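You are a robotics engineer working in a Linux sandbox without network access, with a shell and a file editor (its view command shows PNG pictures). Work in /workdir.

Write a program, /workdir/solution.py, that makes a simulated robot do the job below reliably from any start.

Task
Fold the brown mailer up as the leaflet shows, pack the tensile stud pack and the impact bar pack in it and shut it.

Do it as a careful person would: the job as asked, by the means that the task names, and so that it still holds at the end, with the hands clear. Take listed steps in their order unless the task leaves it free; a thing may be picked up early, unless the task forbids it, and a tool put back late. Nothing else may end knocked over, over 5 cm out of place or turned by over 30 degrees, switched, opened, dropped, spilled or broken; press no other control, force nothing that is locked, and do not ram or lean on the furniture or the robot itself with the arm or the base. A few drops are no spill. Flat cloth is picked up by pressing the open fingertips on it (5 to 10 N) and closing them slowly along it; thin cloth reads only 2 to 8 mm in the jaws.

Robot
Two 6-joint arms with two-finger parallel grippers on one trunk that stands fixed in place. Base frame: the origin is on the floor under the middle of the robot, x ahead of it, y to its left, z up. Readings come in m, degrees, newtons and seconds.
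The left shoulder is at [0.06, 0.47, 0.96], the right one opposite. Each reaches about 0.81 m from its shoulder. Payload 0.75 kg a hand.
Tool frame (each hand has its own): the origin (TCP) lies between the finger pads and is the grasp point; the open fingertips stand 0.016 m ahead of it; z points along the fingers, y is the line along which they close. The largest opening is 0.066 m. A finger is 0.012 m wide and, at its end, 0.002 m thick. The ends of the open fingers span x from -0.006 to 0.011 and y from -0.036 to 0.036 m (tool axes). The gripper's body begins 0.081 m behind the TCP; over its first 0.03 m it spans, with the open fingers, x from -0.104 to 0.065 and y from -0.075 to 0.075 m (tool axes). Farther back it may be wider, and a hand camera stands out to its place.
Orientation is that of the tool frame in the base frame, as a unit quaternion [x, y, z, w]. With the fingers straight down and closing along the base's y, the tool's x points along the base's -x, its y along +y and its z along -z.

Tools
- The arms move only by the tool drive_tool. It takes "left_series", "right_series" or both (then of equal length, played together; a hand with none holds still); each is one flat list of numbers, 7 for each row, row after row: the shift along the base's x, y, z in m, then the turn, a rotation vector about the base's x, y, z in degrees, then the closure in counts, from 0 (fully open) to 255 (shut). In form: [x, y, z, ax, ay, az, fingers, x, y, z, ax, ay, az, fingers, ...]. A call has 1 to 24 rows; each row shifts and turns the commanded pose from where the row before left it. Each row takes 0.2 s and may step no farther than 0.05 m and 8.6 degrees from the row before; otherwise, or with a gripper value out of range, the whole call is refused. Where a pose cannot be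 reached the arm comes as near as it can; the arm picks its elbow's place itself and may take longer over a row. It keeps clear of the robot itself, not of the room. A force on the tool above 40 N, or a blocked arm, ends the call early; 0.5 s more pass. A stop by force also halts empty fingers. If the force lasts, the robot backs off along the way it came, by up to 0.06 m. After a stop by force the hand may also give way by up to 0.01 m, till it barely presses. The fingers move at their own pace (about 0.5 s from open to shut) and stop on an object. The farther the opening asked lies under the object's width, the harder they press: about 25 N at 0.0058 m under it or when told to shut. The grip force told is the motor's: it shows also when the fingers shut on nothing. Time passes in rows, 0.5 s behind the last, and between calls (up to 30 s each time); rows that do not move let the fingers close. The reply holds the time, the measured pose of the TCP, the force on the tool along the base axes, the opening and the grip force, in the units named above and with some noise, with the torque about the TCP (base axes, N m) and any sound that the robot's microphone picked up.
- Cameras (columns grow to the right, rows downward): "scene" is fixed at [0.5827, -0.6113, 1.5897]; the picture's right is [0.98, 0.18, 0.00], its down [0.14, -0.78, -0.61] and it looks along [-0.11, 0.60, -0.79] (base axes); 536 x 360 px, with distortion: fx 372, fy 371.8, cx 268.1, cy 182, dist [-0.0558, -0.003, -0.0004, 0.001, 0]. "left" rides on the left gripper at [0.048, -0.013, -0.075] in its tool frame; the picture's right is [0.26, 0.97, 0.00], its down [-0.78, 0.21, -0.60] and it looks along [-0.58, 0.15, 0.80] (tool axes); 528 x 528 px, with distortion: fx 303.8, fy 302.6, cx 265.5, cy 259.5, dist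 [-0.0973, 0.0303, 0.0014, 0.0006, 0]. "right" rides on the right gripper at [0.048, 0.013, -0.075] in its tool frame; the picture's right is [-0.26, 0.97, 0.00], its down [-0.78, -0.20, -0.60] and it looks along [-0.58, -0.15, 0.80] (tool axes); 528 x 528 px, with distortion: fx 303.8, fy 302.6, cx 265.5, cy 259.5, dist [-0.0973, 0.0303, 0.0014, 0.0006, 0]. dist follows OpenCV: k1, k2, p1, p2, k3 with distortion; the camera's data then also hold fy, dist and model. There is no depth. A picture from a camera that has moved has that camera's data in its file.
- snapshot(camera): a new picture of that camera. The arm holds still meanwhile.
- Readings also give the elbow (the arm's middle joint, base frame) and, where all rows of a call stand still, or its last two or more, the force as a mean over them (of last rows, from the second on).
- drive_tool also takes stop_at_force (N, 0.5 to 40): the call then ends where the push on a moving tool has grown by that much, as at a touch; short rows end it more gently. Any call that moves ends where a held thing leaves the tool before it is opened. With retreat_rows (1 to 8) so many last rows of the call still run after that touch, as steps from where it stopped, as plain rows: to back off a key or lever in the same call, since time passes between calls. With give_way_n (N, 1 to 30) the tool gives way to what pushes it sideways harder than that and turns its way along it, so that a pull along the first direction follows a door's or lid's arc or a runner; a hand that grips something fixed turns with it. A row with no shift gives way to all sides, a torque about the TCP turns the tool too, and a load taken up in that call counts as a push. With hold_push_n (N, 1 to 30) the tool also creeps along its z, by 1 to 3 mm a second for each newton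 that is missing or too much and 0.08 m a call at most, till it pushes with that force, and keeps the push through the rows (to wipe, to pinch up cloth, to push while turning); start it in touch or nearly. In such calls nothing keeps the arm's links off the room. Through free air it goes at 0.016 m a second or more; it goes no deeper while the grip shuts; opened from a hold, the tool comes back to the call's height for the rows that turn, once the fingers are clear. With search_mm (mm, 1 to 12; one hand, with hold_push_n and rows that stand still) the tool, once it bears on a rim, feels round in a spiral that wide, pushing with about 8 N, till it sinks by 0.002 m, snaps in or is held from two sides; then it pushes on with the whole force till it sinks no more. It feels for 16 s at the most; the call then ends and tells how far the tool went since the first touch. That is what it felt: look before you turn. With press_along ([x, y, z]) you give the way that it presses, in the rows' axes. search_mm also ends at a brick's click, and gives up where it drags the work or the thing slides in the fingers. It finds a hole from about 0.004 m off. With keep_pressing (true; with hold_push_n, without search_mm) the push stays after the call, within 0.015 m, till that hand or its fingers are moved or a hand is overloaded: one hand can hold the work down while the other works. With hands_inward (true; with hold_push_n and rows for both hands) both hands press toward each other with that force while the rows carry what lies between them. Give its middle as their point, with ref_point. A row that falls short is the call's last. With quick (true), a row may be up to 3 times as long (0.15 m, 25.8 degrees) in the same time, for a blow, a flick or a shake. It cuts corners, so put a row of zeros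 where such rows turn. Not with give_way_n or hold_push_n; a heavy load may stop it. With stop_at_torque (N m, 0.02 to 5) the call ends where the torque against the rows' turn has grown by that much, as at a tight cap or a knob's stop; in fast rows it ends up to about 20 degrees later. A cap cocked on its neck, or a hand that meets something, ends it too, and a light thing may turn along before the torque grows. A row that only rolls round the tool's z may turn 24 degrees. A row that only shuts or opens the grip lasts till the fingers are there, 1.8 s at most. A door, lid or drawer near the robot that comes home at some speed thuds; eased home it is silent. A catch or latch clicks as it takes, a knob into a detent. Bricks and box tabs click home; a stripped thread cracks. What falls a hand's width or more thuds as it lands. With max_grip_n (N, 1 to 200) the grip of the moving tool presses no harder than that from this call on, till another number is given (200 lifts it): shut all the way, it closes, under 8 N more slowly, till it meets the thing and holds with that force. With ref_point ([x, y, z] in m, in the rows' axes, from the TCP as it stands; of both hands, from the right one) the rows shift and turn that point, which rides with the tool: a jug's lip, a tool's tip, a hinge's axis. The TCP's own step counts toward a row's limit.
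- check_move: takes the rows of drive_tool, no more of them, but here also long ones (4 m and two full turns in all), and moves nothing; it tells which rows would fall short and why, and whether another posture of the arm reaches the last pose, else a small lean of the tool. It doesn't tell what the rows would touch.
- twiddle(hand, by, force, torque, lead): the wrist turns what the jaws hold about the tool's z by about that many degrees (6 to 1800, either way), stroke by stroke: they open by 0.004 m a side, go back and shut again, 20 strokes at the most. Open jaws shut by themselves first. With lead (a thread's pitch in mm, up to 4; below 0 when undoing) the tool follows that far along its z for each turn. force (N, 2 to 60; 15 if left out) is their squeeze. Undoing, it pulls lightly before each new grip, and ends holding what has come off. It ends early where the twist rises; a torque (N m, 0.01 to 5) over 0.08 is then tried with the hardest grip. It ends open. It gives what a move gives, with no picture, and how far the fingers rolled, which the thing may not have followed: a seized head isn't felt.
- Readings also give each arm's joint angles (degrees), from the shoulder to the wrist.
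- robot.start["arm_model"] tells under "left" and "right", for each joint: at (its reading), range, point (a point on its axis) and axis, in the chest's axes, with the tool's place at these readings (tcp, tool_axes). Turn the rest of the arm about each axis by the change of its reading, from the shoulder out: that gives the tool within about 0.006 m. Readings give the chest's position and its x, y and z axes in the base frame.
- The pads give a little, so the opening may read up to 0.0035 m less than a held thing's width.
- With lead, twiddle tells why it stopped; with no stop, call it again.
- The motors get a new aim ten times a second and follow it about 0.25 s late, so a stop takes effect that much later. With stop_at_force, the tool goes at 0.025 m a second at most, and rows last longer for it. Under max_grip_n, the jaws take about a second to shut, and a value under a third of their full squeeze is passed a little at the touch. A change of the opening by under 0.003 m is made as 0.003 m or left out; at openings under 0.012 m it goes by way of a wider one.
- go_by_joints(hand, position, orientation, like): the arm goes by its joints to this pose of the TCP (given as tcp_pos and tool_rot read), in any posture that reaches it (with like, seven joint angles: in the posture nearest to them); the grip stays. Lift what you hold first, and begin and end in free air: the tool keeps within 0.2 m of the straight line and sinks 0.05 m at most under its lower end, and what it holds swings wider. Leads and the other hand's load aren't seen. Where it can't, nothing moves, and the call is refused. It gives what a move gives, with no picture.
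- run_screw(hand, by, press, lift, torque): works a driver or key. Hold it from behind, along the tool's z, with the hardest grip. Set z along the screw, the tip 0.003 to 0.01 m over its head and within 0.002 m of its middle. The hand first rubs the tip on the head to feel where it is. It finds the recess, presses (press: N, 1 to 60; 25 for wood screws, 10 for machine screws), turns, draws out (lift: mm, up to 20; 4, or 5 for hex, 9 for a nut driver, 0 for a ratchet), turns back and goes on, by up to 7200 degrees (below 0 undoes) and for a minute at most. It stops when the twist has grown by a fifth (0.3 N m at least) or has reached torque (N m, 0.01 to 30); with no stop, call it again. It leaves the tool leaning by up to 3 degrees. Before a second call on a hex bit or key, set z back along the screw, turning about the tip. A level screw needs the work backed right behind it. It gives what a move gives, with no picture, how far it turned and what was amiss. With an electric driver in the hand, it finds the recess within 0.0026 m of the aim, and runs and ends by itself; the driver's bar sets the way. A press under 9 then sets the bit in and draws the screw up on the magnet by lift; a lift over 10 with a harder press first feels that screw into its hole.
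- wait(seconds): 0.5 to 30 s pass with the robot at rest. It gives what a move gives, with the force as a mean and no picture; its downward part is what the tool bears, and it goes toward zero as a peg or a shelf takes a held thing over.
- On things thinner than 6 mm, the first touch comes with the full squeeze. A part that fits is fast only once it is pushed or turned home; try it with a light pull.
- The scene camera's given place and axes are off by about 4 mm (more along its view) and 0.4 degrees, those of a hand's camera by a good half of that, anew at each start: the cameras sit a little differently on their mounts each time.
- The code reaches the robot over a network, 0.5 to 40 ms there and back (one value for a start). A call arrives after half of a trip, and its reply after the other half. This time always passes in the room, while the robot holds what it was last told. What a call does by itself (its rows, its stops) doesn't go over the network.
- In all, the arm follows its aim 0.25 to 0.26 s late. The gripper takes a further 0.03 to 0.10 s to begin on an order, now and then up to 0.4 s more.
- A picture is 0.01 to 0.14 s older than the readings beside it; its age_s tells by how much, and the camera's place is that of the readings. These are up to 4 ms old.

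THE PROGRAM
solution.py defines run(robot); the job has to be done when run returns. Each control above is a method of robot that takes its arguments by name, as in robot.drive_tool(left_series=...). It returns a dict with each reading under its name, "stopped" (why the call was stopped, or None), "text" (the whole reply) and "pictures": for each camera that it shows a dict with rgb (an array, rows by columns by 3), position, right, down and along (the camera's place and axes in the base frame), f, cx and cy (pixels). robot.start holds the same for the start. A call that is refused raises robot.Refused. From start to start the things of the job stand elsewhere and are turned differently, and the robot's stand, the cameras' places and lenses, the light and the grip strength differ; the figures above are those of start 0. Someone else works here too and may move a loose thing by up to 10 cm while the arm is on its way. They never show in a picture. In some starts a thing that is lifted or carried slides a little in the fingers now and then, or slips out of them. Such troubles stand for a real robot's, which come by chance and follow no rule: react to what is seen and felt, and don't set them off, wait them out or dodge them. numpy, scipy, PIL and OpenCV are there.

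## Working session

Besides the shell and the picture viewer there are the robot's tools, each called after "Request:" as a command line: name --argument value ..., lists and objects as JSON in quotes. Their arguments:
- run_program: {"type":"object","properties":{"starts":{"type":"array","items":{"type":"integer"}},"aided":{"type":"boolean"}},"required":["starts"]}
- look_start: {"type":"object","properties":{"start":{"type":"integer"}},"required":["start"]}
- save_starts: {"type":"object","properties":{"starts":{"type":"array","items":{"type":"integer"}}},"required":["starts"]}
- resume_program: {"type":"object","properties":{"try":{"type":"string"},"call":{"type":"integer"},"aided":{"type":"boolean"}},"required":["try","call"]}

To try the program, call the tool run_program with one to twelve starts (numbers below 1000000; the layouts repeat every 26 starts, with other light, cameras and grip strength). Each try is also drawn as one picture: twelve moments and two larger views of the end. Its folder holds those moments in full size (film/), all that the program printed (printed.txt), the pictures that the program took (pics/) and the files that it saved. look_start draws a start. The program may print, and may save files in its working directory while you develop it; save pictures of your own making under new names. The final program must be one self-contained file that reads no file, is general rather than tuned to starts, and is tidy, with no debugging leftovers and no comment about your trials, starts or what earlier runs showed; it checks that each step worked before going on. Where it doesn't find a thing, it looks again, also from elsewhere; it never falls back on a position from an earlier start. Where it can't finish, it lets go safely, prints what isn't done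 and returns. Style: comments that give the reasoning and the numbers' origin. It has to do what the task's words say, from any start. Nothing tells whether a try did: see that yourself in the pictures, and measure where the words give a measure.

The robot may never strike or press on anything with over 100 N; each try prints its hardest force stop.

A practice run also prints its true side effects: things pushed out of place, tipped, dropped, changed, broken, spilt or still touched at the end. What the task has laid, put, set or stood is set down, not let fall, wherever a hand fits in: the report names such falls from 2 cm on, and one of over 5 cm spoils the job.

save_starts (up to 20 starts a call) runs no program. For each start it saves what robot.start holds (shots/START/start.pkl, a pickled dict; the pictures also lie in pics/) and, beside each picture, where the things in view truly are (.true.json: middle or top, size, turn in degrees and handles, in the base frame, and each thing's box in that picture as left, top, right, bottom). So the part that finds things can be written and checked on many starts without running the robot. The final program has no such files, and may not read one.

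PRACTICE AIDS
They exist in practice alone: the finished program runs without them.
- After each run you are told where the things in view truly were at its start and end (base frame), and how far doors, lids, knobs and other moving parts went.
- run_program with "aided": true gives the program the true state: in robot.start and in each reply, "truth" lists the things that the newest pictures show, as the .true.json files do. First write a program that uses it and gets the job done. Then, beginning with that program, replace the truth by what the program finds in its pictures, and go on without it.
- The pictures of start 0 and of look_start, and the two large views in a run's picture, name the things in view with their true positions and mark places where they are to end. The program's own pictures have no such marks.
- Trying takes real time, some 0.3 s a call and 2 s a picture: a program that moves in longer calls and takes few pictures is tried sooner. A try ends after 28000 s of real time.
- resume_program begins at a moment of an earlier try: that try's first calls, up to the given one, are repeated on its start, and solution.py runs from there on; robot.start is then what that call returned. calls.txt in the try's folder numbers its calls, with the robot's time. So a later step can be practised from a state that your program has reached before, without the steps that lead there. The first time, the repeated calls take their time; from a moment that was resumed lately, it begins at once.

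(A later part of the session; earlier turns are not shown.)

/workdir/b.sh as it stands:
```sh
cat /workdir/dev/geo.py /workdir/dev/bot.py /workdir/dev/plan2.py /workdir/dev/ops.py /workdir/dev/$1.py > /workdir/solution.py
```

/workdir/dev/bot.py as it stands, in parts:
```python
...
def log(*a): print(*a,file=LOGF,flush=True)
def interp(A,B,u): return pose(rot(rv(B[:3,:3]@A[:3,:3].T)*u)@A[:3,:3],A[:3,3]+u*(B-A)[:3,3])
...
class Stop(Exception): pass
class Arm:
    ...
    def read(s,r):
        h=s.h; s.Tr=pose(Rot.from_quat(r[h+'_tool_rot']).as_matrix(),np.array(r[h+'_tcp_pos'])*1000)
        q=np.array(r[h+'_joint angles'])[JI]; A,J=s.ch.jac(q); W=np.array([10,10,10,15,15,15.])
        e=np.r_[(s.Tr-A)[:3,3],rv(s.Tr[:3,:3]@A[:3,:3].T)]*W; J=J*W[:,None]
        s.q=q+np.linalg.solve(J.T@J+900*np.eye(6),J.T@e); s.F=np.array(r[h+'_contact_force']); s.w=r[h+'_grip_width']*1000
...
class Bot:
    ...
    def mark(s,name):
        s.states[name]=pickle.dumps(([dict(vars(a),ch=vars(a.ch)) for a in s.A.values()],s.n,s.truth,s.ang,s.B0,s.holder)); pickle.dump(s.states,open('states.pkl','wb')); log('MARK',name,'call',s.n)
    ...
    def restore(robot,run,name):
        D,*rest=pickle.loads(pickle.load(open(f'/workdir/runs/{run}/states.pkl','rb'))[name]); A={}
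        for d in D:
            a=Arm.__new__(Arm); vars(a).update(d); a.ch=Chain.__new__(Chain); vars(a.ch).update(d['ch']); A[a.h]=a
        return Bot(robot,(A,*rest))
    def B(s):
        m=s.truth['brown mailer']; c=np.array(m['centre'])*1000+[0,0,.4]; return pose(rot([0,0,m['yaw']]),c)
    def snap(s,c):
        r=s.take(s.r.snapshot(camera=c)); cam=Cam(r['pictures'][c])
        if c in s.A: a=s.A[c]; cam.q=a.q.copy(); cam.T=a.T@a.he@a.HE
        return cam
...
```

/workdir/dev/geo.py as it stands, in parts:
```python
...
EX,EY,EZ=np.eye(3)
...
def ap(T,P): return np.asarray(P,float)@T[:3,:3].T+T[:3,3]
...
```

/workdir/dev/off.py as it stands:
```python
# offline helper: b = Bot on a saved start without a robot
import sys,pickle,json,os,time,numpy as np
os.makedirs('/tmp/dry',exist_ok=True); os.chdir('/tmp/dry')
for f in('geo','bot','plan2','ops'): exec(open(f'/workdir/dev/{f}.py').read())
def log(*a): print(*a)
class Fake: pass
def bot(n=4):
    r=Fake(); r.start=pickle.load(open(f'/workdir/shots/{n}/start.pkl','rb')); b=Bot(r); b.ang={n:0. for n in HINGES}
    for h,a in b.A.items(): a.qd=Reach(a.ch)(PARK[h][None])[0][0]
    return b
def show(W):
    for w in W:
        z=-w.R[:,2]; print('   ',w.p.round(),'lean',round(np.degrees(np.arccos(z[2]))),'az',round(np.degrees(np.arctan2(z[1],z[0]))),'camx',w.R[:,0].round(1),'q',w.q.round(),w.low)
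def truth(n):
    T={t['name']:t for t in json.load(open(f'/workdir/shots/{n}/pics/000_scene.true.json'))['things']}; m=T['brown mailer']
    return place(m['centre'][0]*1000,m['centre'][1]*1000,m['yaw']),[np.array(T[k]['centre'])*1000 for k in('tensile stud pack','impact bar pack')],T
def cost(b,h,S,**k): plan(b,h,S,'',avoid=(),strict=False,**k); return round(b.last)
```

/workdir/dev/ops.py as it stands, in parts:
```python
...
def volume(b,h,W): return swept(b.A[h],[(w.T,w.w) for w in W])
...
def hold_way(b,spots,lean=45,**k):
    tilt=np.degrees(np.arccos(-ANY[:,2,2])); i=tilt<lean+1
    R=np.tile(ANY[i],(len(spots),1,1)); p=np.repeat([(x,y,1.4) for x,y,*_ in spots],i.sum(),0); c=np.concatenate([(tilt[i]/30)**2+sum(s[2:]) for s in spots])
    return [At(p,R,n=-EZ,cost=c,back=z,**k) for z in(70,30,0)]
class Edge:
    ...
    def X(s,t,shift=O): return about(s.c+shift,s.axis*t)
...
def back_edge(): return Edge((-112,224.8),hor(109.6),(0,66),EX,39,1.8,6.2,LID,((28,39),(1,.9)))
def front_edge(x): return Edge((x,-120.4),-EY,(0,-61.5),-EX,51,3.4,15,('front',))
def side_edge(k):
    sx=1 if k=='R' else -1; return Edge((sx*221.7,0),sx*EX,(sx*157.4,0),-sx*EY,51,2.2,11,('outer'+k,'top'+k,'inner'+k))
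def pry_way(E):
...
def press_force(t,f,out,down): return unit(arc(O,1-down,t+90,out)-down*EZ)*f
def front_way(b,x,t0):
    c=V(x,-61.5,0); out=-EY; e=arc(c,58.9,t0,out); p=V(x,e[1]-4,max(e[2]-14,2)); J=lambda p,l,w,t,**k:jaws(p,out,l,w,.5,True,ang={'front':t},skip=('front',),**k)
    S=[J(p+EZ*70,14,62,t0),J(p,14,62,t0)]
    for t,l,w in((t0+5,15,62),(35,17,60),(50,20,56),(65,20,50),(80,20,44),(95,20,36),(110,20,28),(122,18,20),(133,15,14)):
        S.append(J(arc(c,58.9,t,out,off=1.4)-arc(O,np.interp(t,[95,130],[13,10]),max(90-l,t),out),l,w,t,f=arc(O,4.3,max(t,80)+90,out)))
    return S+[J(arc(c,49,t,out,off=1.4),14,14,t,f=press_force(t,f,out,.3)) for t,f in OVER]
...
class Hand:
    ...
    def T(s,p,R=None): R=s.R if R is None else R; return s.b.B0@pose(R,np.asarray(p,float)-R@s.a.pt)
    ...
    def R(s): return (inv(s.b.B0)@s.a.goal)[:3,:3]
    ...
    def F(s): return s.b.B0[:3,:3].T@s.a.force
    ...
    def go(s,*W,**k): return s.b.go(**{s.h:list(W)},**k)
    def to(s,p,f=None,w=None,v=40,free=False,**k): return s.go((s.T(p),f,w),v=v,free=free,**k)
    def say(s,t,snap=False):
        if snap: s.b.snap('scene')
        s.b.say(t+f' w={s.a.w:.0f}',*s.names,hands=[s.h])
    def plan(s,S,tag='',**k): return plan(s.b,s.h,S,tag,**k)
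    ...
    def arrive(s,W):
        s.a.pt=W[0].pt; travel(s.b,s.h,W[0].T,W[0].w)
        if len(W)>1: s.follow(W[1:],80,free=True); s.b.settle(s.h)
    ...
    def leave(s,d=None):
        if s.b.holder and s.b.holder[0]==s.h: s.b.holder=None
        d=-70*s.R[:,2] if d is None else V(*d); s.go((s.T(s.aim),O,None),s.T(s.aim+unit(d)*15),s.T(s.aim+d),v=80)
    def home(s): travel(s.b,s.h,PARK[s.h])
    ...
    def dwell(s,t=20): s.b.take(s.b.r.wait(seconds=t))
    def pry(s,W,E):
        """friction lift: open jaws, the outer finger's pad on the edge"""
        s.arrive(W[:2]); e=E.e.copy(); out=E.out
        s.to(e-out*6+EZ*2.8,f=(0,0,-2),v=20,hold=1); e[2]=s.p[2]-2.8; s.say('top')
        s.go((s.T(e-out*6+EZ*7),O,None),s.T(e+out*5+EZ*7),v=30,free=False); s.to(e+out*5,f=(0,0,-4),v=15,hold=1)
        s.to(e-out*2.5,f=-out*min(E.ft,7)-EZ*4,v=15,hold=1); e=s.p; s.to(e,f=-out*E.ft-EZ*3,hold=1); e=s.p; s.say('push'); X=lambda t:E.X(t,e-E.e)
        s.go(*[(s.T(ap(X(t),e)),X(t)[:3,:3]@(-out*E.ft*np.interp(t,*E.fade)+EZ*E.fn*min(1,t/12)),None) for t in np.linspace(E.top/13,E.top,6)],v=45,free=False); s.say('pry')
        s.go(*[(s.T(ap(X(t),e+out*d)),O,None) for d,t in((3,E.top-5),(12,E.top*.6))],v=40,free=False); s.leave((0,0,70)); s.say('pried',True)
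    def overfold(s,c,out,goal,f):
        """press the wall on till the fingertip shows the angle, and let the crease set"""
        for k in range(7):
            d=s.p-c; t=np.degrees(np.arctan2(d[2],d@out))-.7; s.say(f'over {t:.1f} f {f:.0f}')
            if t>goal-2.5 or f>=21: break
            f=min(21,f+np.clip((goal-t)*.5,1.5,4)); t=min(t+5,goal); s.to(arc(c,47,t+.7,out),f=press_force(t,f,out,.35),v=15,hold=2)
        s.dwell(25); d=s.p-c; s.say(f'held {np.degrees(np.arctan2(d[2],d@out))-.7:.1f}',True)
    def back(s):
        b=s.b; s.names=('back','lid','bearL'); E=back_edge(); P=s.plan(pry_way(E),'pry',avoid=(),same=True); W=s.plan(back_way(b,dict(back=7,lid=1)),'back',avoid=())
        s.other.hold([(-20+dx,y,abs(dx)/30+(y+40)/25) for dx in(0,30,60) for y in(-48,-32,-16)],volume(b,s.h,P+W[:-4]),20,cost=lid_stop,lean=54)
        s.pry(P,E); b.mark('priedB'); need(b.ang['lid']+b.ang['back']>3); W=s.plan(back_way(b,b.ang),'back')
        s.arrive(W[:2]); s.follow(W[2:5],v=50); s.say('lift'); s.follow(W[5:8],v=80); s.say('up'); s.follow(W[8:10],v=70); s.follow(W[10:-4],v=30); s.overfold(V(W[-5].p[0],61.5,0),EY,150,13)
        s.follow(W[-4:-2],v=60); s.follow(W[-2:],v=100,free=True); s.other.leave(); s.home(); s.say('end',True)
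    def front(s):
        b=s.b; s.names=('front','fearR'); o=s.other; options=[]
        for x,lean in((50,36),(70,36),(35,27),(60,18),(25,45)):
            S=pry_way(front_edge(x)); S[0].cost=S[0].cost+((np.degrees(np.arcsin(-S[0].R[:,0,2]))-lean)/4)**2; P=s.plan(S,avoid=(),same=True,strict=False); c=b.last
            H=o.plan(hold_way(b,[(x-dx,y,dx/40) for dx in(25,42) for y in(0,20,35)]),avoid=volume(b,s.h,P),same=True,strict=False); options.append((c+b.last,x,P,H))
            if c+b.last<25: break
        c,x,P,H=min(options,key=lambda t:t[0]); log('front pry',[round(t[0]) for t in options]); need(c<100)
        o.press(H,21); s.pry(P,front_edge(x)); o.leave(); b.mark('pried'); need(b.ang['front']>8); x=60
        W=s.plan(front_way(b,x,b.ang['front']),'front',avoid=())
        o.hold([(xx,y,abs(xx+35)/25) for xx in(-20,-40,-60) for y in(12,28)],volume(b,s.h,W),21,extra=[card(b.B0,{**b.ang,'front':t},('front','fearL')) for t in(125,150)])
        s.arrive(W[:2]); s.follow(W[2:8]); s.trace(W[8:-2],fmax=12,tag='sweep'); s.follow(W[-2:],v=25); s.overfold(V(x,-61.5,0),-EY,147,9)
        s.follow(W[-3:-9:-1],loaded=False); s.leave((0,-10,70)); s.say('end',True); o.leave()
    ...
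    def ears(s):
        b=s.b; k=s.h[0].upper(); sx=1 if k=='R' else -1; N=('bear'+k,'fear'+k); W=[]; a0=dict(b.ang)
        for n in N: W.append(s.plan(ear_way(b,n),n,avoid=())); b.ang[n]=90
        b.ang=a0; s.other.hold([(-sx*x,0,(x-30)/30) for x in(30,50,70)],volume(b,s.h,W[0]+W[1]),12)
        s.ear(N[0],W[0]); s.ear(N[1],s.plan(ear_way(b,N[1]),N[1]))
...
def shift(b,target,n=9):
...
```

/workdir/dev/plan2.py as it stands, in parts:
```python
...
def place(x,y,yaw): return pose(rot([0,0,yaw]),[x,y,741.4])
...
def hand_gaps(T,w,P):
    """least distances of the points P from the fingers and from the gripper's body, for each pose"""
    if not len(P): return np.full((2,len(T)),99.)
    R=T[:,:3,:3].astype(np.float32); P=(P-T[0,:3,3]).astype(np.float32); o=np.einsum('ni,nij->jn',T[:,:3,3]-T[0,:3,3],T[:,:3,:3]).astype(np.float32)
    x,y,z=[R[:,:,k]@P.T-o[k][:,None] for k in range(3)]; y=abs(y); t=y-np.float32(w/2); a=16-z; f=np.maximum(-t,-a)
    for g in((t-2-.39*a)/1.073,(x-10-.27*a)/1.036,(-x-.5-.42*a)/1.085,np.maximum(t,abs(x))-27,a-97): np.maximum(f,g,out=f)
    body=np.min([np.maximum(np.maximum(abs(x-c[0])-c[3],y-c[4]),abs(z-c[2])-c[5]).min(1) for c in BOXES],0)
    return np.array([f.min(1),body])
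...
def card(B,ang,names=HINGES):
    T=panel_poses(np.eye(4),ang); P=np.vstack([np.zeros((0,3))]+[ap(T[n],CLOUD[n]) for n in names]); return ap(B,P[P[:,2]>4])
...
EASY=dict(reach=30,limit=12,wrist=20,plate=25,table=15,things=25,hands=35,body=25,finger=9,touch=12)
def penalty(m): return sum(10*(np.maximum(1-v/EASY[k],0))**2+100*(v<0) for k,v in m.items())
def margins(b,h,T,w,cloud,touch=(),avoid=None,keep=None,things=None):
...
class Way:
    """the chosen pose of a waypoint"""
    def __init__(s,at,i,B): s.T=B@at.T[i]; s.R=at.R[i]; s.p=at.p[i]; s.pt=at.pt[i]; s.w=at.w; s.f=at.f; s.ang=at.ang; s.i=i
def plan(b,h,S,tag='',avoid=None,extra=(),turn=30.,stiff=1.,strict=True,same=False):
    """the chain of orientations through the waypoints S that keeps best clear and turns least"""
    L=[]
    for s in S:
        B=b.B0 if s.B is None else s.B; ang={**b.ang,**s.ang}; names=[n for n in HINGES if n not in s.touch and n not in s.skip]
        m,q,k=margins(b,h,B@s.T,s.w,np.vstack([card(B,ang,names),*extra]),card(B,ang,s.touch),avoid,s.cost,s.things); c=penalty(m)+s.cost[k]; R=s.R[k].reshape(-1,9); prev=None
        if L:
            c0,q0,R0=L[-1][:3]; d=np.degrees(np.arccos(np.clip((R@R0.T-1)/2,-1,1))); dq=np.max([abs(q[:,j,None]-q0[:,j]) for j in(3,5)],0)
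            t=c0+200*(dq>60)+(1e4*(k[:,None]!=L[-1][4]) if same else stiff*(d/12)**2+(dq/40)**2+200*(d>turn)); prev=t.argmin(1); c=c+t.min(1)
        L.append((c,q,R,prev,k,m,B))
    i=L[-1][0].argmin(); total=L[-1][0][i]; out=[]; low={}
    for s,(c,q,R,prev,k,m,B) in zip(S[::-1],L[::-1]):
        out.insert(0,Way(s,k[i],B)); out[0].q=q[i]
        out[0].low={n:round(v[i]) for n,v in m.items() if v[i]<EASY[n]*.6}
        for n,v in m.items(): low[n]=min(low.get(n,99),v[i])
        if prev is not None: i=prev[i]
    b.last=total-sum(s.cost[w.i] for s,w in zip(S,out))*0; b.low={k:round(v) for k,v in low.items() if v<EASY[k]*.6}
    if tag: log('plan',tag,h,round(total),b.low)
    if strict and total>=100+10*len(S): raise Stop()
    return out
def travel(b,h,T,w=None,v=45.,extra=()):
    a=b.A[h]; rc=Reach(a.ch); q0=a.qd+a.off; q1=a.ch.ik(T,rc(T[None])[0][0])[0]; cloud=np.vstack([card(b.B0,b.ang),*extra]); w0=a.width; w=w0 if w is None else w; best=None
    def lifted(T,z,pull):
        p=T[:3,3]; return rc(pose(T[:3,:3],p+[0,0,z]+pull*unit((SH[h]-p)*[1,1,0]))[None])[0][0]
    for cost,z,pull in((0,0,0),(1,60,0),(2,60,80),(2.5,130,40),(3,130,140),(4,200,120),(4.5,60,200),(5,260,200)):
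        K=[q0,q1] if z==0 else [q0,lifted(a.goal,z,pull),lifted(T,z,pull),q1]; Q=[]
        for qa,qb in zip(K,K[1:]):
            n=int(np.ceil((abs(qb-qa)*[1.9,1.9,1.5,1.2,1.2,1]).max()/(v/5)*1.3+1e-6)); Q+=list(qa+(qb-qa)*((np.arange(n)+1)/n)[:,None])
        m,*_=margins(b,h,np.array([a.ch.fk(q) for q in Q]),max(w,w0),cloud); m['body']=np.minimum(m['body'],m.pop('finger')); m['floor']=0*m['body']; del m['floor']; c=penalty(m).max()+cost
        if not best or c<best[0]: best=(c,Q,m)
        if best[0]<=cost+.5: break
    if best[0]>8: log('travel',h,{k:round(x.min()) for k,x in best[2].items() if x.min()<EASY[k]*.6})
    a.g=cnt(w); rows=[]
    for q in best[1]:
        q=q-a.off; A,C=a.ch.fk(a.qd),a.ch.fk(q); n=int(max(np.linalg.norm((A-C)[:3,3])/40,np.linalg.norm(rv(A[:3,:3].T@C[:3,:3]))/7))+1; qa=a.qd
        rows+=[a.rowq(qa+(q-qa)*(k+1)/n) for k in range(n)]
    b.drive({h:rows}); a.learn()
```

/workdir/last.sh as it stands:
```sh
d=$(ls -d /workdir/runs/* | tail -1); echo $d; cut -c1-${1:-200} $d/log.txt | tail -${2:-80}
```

Request:
resume_program --try "056_start4" --call 60 --aided true

```text
start 4: the program ran to its end; ended at 211 s after 61 calls; force stops 0; side effects: sp mailer is still touched; picture: runs/057_start4/film.png
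truly, at the start (base frame, m): brown mailer middle [0.371, 0.027, 0.741], turned -53.0 degrees; tensile stud pack middle [0.647, -0.148, 0.756], turned -17.0 degrees; brown mailer inside top [0.375, 0.029, 0.743], turned -53.0 degrees; impact bar pack middle [0.62, -0.24, 0.756], turned -17.0 degrees; brown mailer left outer wall middle [0.294, 0.129, 0.741], turned to 0.0 degrees (shut 90.0, open 0.0); brown mailer left wall top middle [0.274, 0.155, 0.741], turned to 0.0 degrees (shut 90.0, open 0.0); brown mailer left front ear middle [0.226, 0.07, 0.741], turned to -0.0 degrees (shut 90.0, open 0.0); brown mailer left inner wall middle [0.255, 0.181, 0.741], turned to 0.0 degrees (shut 90.0, open 0.0); brown mailer left back ear middle [0.369, 0.179, 0.741], turned to 0.0 degrees (shut 90.0, open 0.0); brown mailer front wall middle [0.299, -0.028, 0.741], turned to 0.0 degrees (shut 90.0, open 0.0); brown mailer back wall middle [0.444, 0.082, 0.741], turned to -0.0 degrees (shut 90.0, open 0.0); brown mailer left lid wing middle [0.451, 0.223, 0.741], turned to 0.0 degrees (shut 90.0, open 0.0); brown mailer lid middle [0.515, 0.136, 0.741], turned to -0.0 degrees (shut 90.0, open 0.0); brown mailer right outer wall middle [0.449, -0.075, 0.741], turned to 0.0 degrees (shut 90.0, open 0.0); brown mailer right front ear middle [0.374, -0.125, 0.741], turned to -0.0 degrees (shut 90.0, open 0.0); brown mailer right back ear middle [0.517, -0.016, 0.741], turned to 0.0 degrees (shut 90.0, open 0.0)
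truly, at the end (base frame, m): brown mailer middle [0.39, 0.082, 0.741], turned -58.0 degrees; tensile stud pack middle [0.647, -0.148, 0.756], turned -17.0 degrees; brown mailer inside top [0.393, 0.084, 0.743], turned -58.0 degrees; impact bar pack middle [0.62, -0.24, 0.756], turned -17.0 degrees; brown mailer back wall middle [0.445, 0.116, 0.771], turned to 83.9 degrees (shut 90.0, open 0.0); brown mailer front wall middle [0.313, 0.034, 0.743], turned to 2.0 degrees (shut 90.0, open 0.0); brown mailer right front ear middle [0.378, -0.069, 0.743], turned to 0.0 degrees (shut 90.0, open 0.0); brown mailer left outer wall middle [0.323, 0.191, 0.742], turned to 0.3 degrees (shut 90.0, open 0.0); brown mailer left back ear middle [0.395, 0.224, 0.768], turned to -31.3 degrees (shut 90.0, open 0.0); brown mailer right outer wall middle [0.457, -0.027, 0.742], turned to 0.0 degrees (shut 90.0, open 0.0); brown mailer left wall top middle [0.305, 0.219, 0.742], turned to 0.0 degrees (shut 90.0, open 0.0); brown mailer lid middle [0.473, 0.133, 0.852], turned to -23.6 degrees (shut 90.0, open 0.0); brown mailer left front ear middle [0.249, 0.139, 0.743], turned to 0.0 degrees (shut 90.0, open 0.0); brown mailer left lid wing middle [0.416, 0.226, 0.854], turned to 1.4 degrees (shut 90.0, open 0.0); brown mailer right wall top middle [0.474, -0.055, 0.742], turned to 0.1 degrees (shut 90.0, open 0.0); brown mailer left inner wall middle [0.289, 0.246, 0.742], turned to -0.0 degrees (shut 90.0, open 0.0)
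truly, parts that move: brown mailer left outer wall turns from 90 (shut) to 0 (open) degrees: 0 at the start, 0 to 0.5 on the way, 0.3 at the end; brown mailer left wall top turns from 90 (shut) to 0 (open) degrees: 0 at the start, 0 to 0.1 on the way, 0 at the end; brown mailer left front ear turns from 90 (shut) to 0 (open) degrees: -0 at the start, -0 to -0 on the way, 0 at the end; brown mailer left inner wall turns from 90 (shut) to 0 (open) degrees: 0 at the start, 0 to 0 on the way, -0 at the end; brown mailer left back ear turns from 90 (shut) to 0 (open) degrees: 0 at the start, -57.9 to 0 on the way, -31.3 at the end; brown mailer front wall turns from 90 (shut) to 0 (open) degrees: 0 at the start, 0 to 16 on the way, 2 at the end; brown mailer back wall turns from 90 (shut) to 0 (open) degrees: -0 at the start, -0 to 154.6 on the way, 83.9 at the end; brown mailer left lid wing turns from 90 (shut) to 0 (open) degrees: 0 at the start, 0 to 6.5 on the way, 1.4 at the end
```

```bash
cd /workdir; sh last.sh 200 120
```

```text
/workdir/runs/057_start4
plan shift left 2 {}
plan shift right 2 {}
75 shift l tip [-163.3   78.8    2.3] err [-0.1  0.7  0.6] P [ 1.   3.8 -9.4] r tip [84.2  7.4  4. ] err [ 1.3 -0.1  0.1] P [-3.7  0.7 -9.2] box [-38.  40.   1.] -67.0 0
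shifted [ 3.33 -2.43] 1.0000000000000189
plan pry right 0 {}
[[ 1.    0.    0.  ]
 [ 0.   -0.99  0.14]
 [ 0.   -0.14 -0.99]] [ 4.75 34.   16.  ]
plan hold left 31 {'hands': 3, 'body': 4}
83 hold w=0 l tip [-39.5  28.7   2. ] err [ 0.5  0.7 -0.1] P [ -0.4  -0.3 -17.6] box [ 0.  0. -1.] -67.0 0
MARK held call 89
6 4 top 1.2 down -1.8 push [ 1.5 -2.7 -0.1] [-1.6 10.6 -6.4] ['4.2/5.2', '0.6/0.3'] rest 0.6 -66.0
6 4 top 1.2 down -1.9 push [ 0.6  0.9 -0.2] [-0.2  8.2 -5.1] ['5.6/4.2', '10.9/5.1', '13.5/2.5', '16.0/3.6'] rest 0.1 -62.0
6 4 top 1.2 down -1.7 push [ 6.2  9.9 -0.2] [ 1.   2.8 -1.1] ['4.4/2.9', '1.9/0.4'] rest 1.9 -59.0
  ODD 121 ['right hand out of reach, approached as far as the arm can: row 2 (row 2: the arm would meet the other arm; short by 0.005 m and 0.0 degrees)']
STOPPED
```

```bash
cd /workdir
python3 - <<'P'
s=open('dev/ops.py').read()
a=s.index("    def pry(s,W,E):"); z=s.index("    def overfold")
s=s[:a]+'''    def pry(s,W,E):
        """friction lift: open jaws, the outer finger's pad on the edge"""
        s.arrive(W[:2]); e=E.e.copy(); out=E.out; ok=False
        s.to(e-out*6+EZ*2.8,f=(0,0,-2),v=20,hold=1); e[2]=s.p[2]-2.8; s.say('top'); s.go((s.T(e-out*6+EZ*7),O,None),v=30,free=False)
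        for k in range(5):
            s.to(e+out*6+EZ*7,f=O,v=50); s.to(e+out*6,f=(0,0,-4),v=15,hold=1)
            if s.p[2]>e[2]+1.9: s.say('landed high'); s.to(e+out*6+EZ*7,f=O); e=e+out*5; continue
            s.to(e-out*1.5,f=-out*E.ft-EZ*4,v=15,hold=1)
            for _ in range(3):
                if -s.F@out>E.ft*.6: break
                s.to(s.p-out*2,v=15,hold=1)
            p=s.p; s.to(p,f=-out*E.ft-EZ*3); s.say('push'); X=lambda t:E.X(t,p-E.e); e=e+out*((p-e)@out)
            s.go(*[(s.T(ap(X(t),p)),X(t)[:3,:3]@(-out*E.ft*np.interp(t,*E.fade)+EZ*E.fn*min(1,t/14)),None) for t in np.linspace(E.top/13,E.top,6)],v=45,free=False); s.say('pry')
            ok=-s.F@X(E.top)[:3,:3]@out>E.ft*E.fade[1][1]*.4
            s.go(*[(s.T(ap(X(t),p+out*d)),O,None) for d,t in((3,E.top-5),(12,E.top*.6))],v=40,free=False)
            if ok: break
        s.leave((0,0,70)); s.say('pried',True); return ok
'''+s[z:]
s=s.replace("-EX,51,3.4,15,('front',))","-EX,51,3.4,8,('front',))")
s=s.replace("-sx*EY,51,2.2,11,","-sx*EY,51,2.2,9,")
s=s.replace("EY,150,13)","EY,146,13)").replace("-EY,147,9)","-EY,145,9)")
s=s.replace("        s.dwell(25); d=s.p-c;","        s.to(s.p,f=press_force(t,f*.85,out,.35)); s.dwell(25); d=s.p-c;")
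open('dev/ops.py','w').write(s)
P
cat > dev/e30.py <<'P'
def main(robot):
    b=Bot.restore(robot,'056_start4','back'); b.B0=b.B(); L,R=Hand(b,'left'),Hand(b,'right'); b.things={}; R.home()
    shift(b,place(370,75,-68)); b.mark('moved'); R.home(); R.front(); b.mark('front'); R.home(); L.home(); b.snap('scene'); b.B0=b.B(); log(b.ang)
    shift(b,place(365,50,-90)); b.mark('moved2'); R.home()
    R.ears(); b.mark('earsR'); L.leave(); R.home(); b.snap('scene'); b.B0=b.B(); L.ears(); b.mark('ears'); log(b.ang)
P
sh b.sh e30
```

```text
(no output)
```

Request:
resume_program --try "056_start4" --call 60 --aided true

```text
start 4: the program ran to its end; ended at 219 s after 61 calls; force stops 0; side effects: none; picture: runs/058_start4/film.png
truly, at the start (base frame, m): brown mailer middle [0.371, 0.027, 0.741], turned -53.0 degrees; tensile stud pack middle [0.647, -0.148, 0.756], turned -17.0 degrees; brown mailer inside top [0.375, 0.029, 0.743], turned -53.0 degrees; impact bar pack middle [0.62, -0.24, 0.756], turned -17.0 degrees; brown mailer left outer wall middle [0.294, 0.129, 0.741], turned to 0.0 degrees (shut 90.0, open 0.0); brown mailer left wall top middle [0.274, 0.155, 0.741], turned to 0.0 degrees (shut 90.0, open 0.0); brown mailer left front ear middle [0.226, 0.07, 0.741], turned to -0.0 degrees (shut 90.0, open 0.0); brown mailer left inner wall middle [0.255, 0.181, 0.741], turned to 0.0 degrees (shut 90.0, open 0.0); brown mailer left back ear middle [0.369, 0.179, 0.741], turned to 0.0 degrees (shut 90.0, open 0.0); brown mailer front wall middle [0.299, -0.028, 0.741], turned to 0.0 degrees (shut 90.0, open 0.0); brown mailer back wall middle [0.444, 0.082, 0.741], turned to -0.0 degrees (shut 90.0, open 0.0); brown mailer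 left lid wing middle [0.451, 0.223, 0.741], turned to 0.0 degrees (shut 90.0, open 0.0); brown mailer lid middle [0.515, 0.136, 0.741], turned to -0.0 degrees (shut 90.0, open 0.0); brown mailer right outer wall middle [0.449, -0.075, 0.741], turned to 0.0 degrees (shut 90.0, open 0.0); brown mailer right front ear middle [0.374, -0.125, 0.741], turned to -0.0 degrees (shut 90.0, open 0.0); brown mailer right back ear middle [0.517, -0.016, 0.741], turned to 0.0 degrees (shut 90.0, open 0.0)
truly, at the end (base frame, m): brown mailer middle [0.368, 0.072, 0.741], turned -68.0 degrees; tensile stud pack middle [0.647, -0.148, 0.756], turned -17.0 degrees; brown mailer inside top [0.372, 0.074, 0.743], turned -68.0 degrees; impact bar pack middle [0.62, -0.24, 0.756], turned -17.0 degrees; brown mailer back wall middle [0.427, 0.096, 0.771], turned to 85.0 degrees (shut 90.0, open 0.0); brown mailer lid middle [0.456, 0.108, 0.853], turned to -23.4 degrees (shut 90.0, open 0.0); brown mailer front wall middle [0.289, 0.04, 0.758], turned to 35.3 degrees (shut 90.0, open 0.0); brown mailer right front ear middle [0.336, -0.073, 0.758], turned to 0.0 degrees (shut 90.0, open 0.0); brown mailer left lid wing middle [0.415, 0.209, 0.854], turned to 1.4 degrees (shut 90.0, open 0.0); brown mailer right lid wing middle [0.498, 0.008, 0.854], turned to -0.0 degrees (shut 90.0, open 0.0); brown mailer left back ear middle [0.395, 0.211, 0.768], turned to -31.3 degrees (shut 90.0, open 0.0); brown mailer left outer wall middle [0.319, 0.19, 0.742], turned to 0.0 degrees (shut 90.0, open 0.0); brown mailer right back ear middle [0.485, -0.008, 0.768], turned to -31.3 degrees (shut 90.0, open 0.0); brown mailer right outer wall middle [0.417, -0.046, 0.742], turned to 0.0 degrees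 (shut 90.0, open 0.0); brown mailer left front ear middle [0.243, 0.153, 0.758], turned to 0.0 degrees (shut 90.0, open 0.0); brown mailer tuck flap middle [0.494, 0.124, 0.928], turned to 0.0 degrees (shut 90.0, open 0.0)
truly, parts that move: brown mailer left outer wall turns from 90 (shut) to 0 (open) degrees: 0 at the start, 0 to 0 on the way, 0 at the end; brown mailer left wall top turns from 90 (shut) to 0 (open) degrees: 0 at the start, 0 to 0.1 on the way, 0.1 at the end; brown mailer left front ear turns from 90 (shut) to 0 (open) degrees: -0 at the start, -0 to -0 on the way, 0 at the end; brown mailer left inner wall turns from 90 (shut) to 0 (open) degrees: 0 at the start, 0 to 0 on the way, -0 at the end; brown mailer left back ear turns from 90 (shut) to 0 (open) degrees: 0 at the start, -31.3 to 0 on the way, -31.3 at the end; brown mailer front wall turns from 90 (shut) to 0 (open) degrees: 0 at the start, 0 to 75 on the way, 35.3 at the end; brown mailer back wall turns from 90 (shut) to 0 (open) degrees: -0 at the start, -0 to 88.7 on the way, 85 at the end; brown mailer left lid wing turns from 90 (shut) to 0 (open) degrees: 0 at the start, 0 to 1.4 on the way, 1.4 at the end
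```

```bash
cd /workdir; sh last.sh 170 120
```

```text
/workdir/runs/058_start4
plan shift left 2 {}
plan shift right 2 {}
73 shift l tip [-162.2   64.8    2.4] err [-0.7  0.8  0.5] P [-1.3  3.1 -6.6] r tip [83.5 -7.5  3.3] err [-1.1 -1.   0.4] P [-3.  0. -9.] box [-37.  25.  -0.] -68.0 0
shifted [ 2.03 -2.98] 0.0
MARK moved call 75
front pry [24]
82 hold w=0 l tip [25.5  0.4  1.4] err [ 0.5  0.4 -1. ] P [ -0.9  -0.3 -19.7] box [ 0.  0. -1.] -68.0 0
87 top w=66 r tip [  50.8 -113.9    2.3] err [0.8 0.5 0.9] P [-1.4  0.8 -3.5] box [ 0.  0. -1.] -68.0 0 front=-0.0 fearR=0.0
92 push w=66 r tip [  51.  -121.7   -0.2] err [-0.1 -0.   0.2] P [-0.4  8.5 -3.5] box [ 0.  0. -1.] -68.0 0 front=-0.0 fearR=0.0
93 pry w=66 r tip [ 60.5 -85.7  46.6] err [ 9.4 14.1  1.2] P [ 0.5 -1.   0.5] box [ 0.  0. -1.] -68.0 0 front=0.0 fearR=0.0
98 push w=66 r tip [  50.9 -121.8   -0.3] err [-0. -0.  0.] P [-0.2  8.2 -2.4] box [ 0.  0. -1.] -68.0 0 front=-0.0 fearR=0.0
99 pry w=66 r tip [ 61.1 -85.3  47.1] err [10.1 14.6  1.7] P [ 0.  -0.8  0.9] box [ 0.  0. -1.] -68.0 0 front=2.2 fearR=0.0
104 push w=66 r tip [  50.8 -121.5   -0.1] err [-0.1  0.1  0.2] P [-0.4  8.4 -2.6] box [ 0.  0. -1.] -68.0 0 front=2.2 fearR=0.0
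105 pry w=66 r tip [  51.  -102.1   43. ] err [ 0.1 -2.4 -2.6] P [2.9 3.5 4.2] box [ 0.  0. -1.] -68.0 0 front=49.9 fearR=0.0
110 push w=66 r tip [  53.5 -113.5   -0.3] err [-0.3  0.2 -0.2] P [ 0.1  8.4 -0.6] box [ 0.  0. -1.] -68.0 0 front=22.1 fearR=0.0
111 pry w=66 r tip [ 59.3 -87.5  40.7] err [ 5.5  4.4 -5. ] P [1.2 2.  2.8] box [ 0.  0. -1.] -68.0 0 front=65.4 fearR=0.0
116 push w=66 r tip [ 56.8 -95.5   0.8] err [3.1 8.5 1.1] P [ 0.6  4.8 -0.6] box [ 0.  0. -1.] -68.0 0 front=45.9 fearR=0.0
117 pry w=66 r tip [ 60.3 -77.6  40.7] err [ 6.7  4.6 -4.7] P [0.5 2.3 2.9] box [ 0.  0. -1.] -68.0 0 front=75.0 fearR=0.0
120 pried w=66 r tip [  52.6 -106.1  106. ] err [-1.  -0.   0.3] P [-0.8  1.7  0.2] box [ 0.  0. -1.] -68.0 0 front=35.3 fearR=0.0
MARK pried call 121
plan front right 0 {}
plan hold left 260 {'hands': 10, 'finger': 3, 'body': -13}
STOPPED
```

```bash
cd /workdir; python3 - <<'P'
s=open('dev/plan2.py').read()
a=s.index("def plan(b,h,S"); z=s.index("def travel")
s=s[:a]+'''def plan(b,h,S,tag='',avoid=None,extra=(),turn=30.,stiff=1.,strict=True,same=False):
    """the chain of orientations through the waypoints S that keeps best clear and turns least"""
    def scene(s):
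        B=b.B0 if s.B is None else s.B; ang={**b.ang,**s.ang}; names=[n for n in HINGES if n not in s.touch and n not in s.skip]
        return B,np.vstack([card(B,ang,names),*extra]),card(B,ang,s.touch)
    C=[scene(s) for s in S]; L=[]; picks=[]
    if same:
        bound=sum(penalty(margins(b,h,B@s.T,s.w,(),(),(),None,s.things)[0])+s.cost for s,(B,_,_) in zip(S,C)); order=np.argsort(bound); total=np.inf
        for k in np.array_split(order,len(order)//400+1):
            if bound[k[0]]>=min(total,150) and picks: break
            M=[margins(b,h,B@s.T[k],s.w,cloud,touch,avoid,None,s.things) for s,(B,cloud,touch) in zip(S,C)]; c=sum(penalty(m)+s.cost[k] for s,(m,_,_) in zip(S,M)); i=c.argmin()
            if c[i]<total: total=c[i]; picks=[(k[i],q[i],{n:v[i] for n,v in m.items()}) for m,q,_ in M]
    else:
        for s,(B,cloud,touch) in zip(S,C):
            m,q,k=margins(b,h,B@s.T,s.w,cloud,touch,avoid,s.cost,s.things); c=penalty(m)+s.cost[k]; R=s.R[k].reshape(-1,9); prev=None
            if L:
                c0,q0,R0=L[-1][:3]; d=np.degrees(np.arccos(np.clip((R@R0.T-1)/2,-1,1))); dq=np.max([abs(q[:,j,None]-q0[:,j]) for j in(3,5)],0)
                t=c0+200*(dq>60)+stiff*(d/12)**2+(dq/40)**2+200*(d>turn); prev=t.argmin(1); c=c+t.min(1)
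            L.append((c,q,R,prev,k,m))
        i=L[-1][0].argmin(); total=L[-1][0][i]
        for c,q,R,prev,k,m in L[::-1]:
            picks.insert(0,(k[i],q[i],{n:v[i] for n,v in m.items()})); i=i if prev is None else prev[i]
    out=[]; low={}
    for s,(B,_,_),(i,q,m) in zip(S,C,picks):
        out.append(Way(s,i,B)); out[-1].q=q; out[-1].low={n:round(v) for n,v in m.items() if v<EASY[n]*.6}
        for n,v in m.items(): low[n]=min(low.get(n,99),v)
    b.last=total; b.low={k:round(v) for k,v in low.items() if v<EASY[k]*.6}
    if tag: log('plan',tag,h,round(total),b.low)
    if strict and total>=100+10*len(S): raise Stop()
    return out
'''+s[z:]
s=s.replace("if not len(P): return np.full((2,len(T)),99.)","if not len(P): return np.full((2,len(T)),99.)\n    P=P[np.linalg.norm(P-T[:,:3,3].mean(0),axis=1)<290]\n    if not len(P): return np.full((2,len(T)),99.)")
open('dev/plan2.py','w').write(s)
s=open('dev/ops.py').read()
s=s.replace("ok=-s.F@X(E.top)[:3,:3]@out>E.ft*E.fade[1][1]*.4","ok=-s.F@out>1.3")
s=s.replace("-EX,51,3.4,8,('front',))","-EX,51,3.4,10,('front',))")
open('dev/ops.py','w').write(s)
P
cat > /tmp/t.py <<'P'
exec(open('/workdir/dev/off.py').read())
b=bot(); b.things={}
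for P in((368,72,-68),(340,100,-68),(310,140,-50),(350,40,-60)):
  b.B0=place(*P); b.ang={n:0 for n in HINGES}; b.ang.update(back=85,lid=-23,bearL=-31,bearR=-31,front=22)
  for x,lean in((60,0),(75,0),(75,18),(75,36)):
    t0=time.time(); S=front_way(b,x,22)
    for s in S: s.cost=((np.degrees(np.arcsin(-s.R[:,0,2]))-lean)/30)**2
    W=plan(b,'right',S,'',avoid=(),strict=False); c=round(b.last)
    H=plan(b,'left',hold_way(b,[(xx,y,abs(xx-x+60)/25) for xx in(0,-20,-40,-60) for y in(12,28)]),'',avoid=volume(b,'right',W),extra=[card(b.B0,{**b.ang,'front':t},('front','fearL')) for t in(125,150)],same=True,strict=False)
    print(P,x,lean,c,round(b.last),b.low,H[-1].p.round(),round(time.time()-t0,1))
P
python3 /tmp/t.py
```

```text
(368, 72, -68) 60 0 0 46 {'wrist': 3, 'hands': 13, 'finger': 2, 'body': 7} [-60.  28.   4.] 2.8
(368, 72, -68) 75 0 0 27 {'hands': 9, 'finger': 4, 'body': 7} [-60.  28.   3.] 2.5
(368, 72, -68) 75 18 1 20 {'finger': 4, 'body': 7} [-60.  28.   3.] 2.4
(368, 72, -68) 75 36 10 18 {'body': 6} [-60.  28.   2.] 2.8
(340, 100, -68) 60 0 8 18 {'finger': 4, 'body': 7} [-60.  28.   3.] 2.8
(340, 100, -68) 75 0 4 16 {'finger': 4, 'body': 13} [-60.  28.   2.] 2.1
(340, 100, -68) 75 18 4 16 {'finger': 4, 'body': 13} [-60.  28.   2.] 2.1
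(340, 100, -68) 75 36 12 18 {'hands': 18, 'finger': 4, 'body': 7} [-40.  28.   3.] 2.4
(310, 140, -50) 60 0 1 20 {'finger': 5, 'body': 4} [-60.  28.   3.] 2.3
(310, 140, -50) 75 0 1 63 {'wrist': 2, 'hands': 3, 'finger': 2, 'body': 0} [-20.  12.   2.] 2.5
(310, 140, -50) 75 18 1 22 {'finger': 5, 'body': 4} [-60.  28.   3.] 2.3
(310, 140, -50) 75 36 5 13 {'hands': 17, 'body': 9} [-20.  28.   3.] 1.8
(350, 40, -60) 60 0 0 31 {'wrist': 11, 'hands': 15, 'finger': 2, 'body': 7} [-60.  28.   4.] 2.3
(350, 40, -60) 75 0 0 24 {'wrist': 11, 'hands': 17, 'body': 9} [-60.  28.   3.] 2.3
(350, 40, -60) 75 18 4 19 {'wrist': 11, 'body': 9} [-60.  28.   3.] 2.2
(350, 40, -60) 75 36 12 14 {'body': 7} [-20.  28.   3.] 2.1
```

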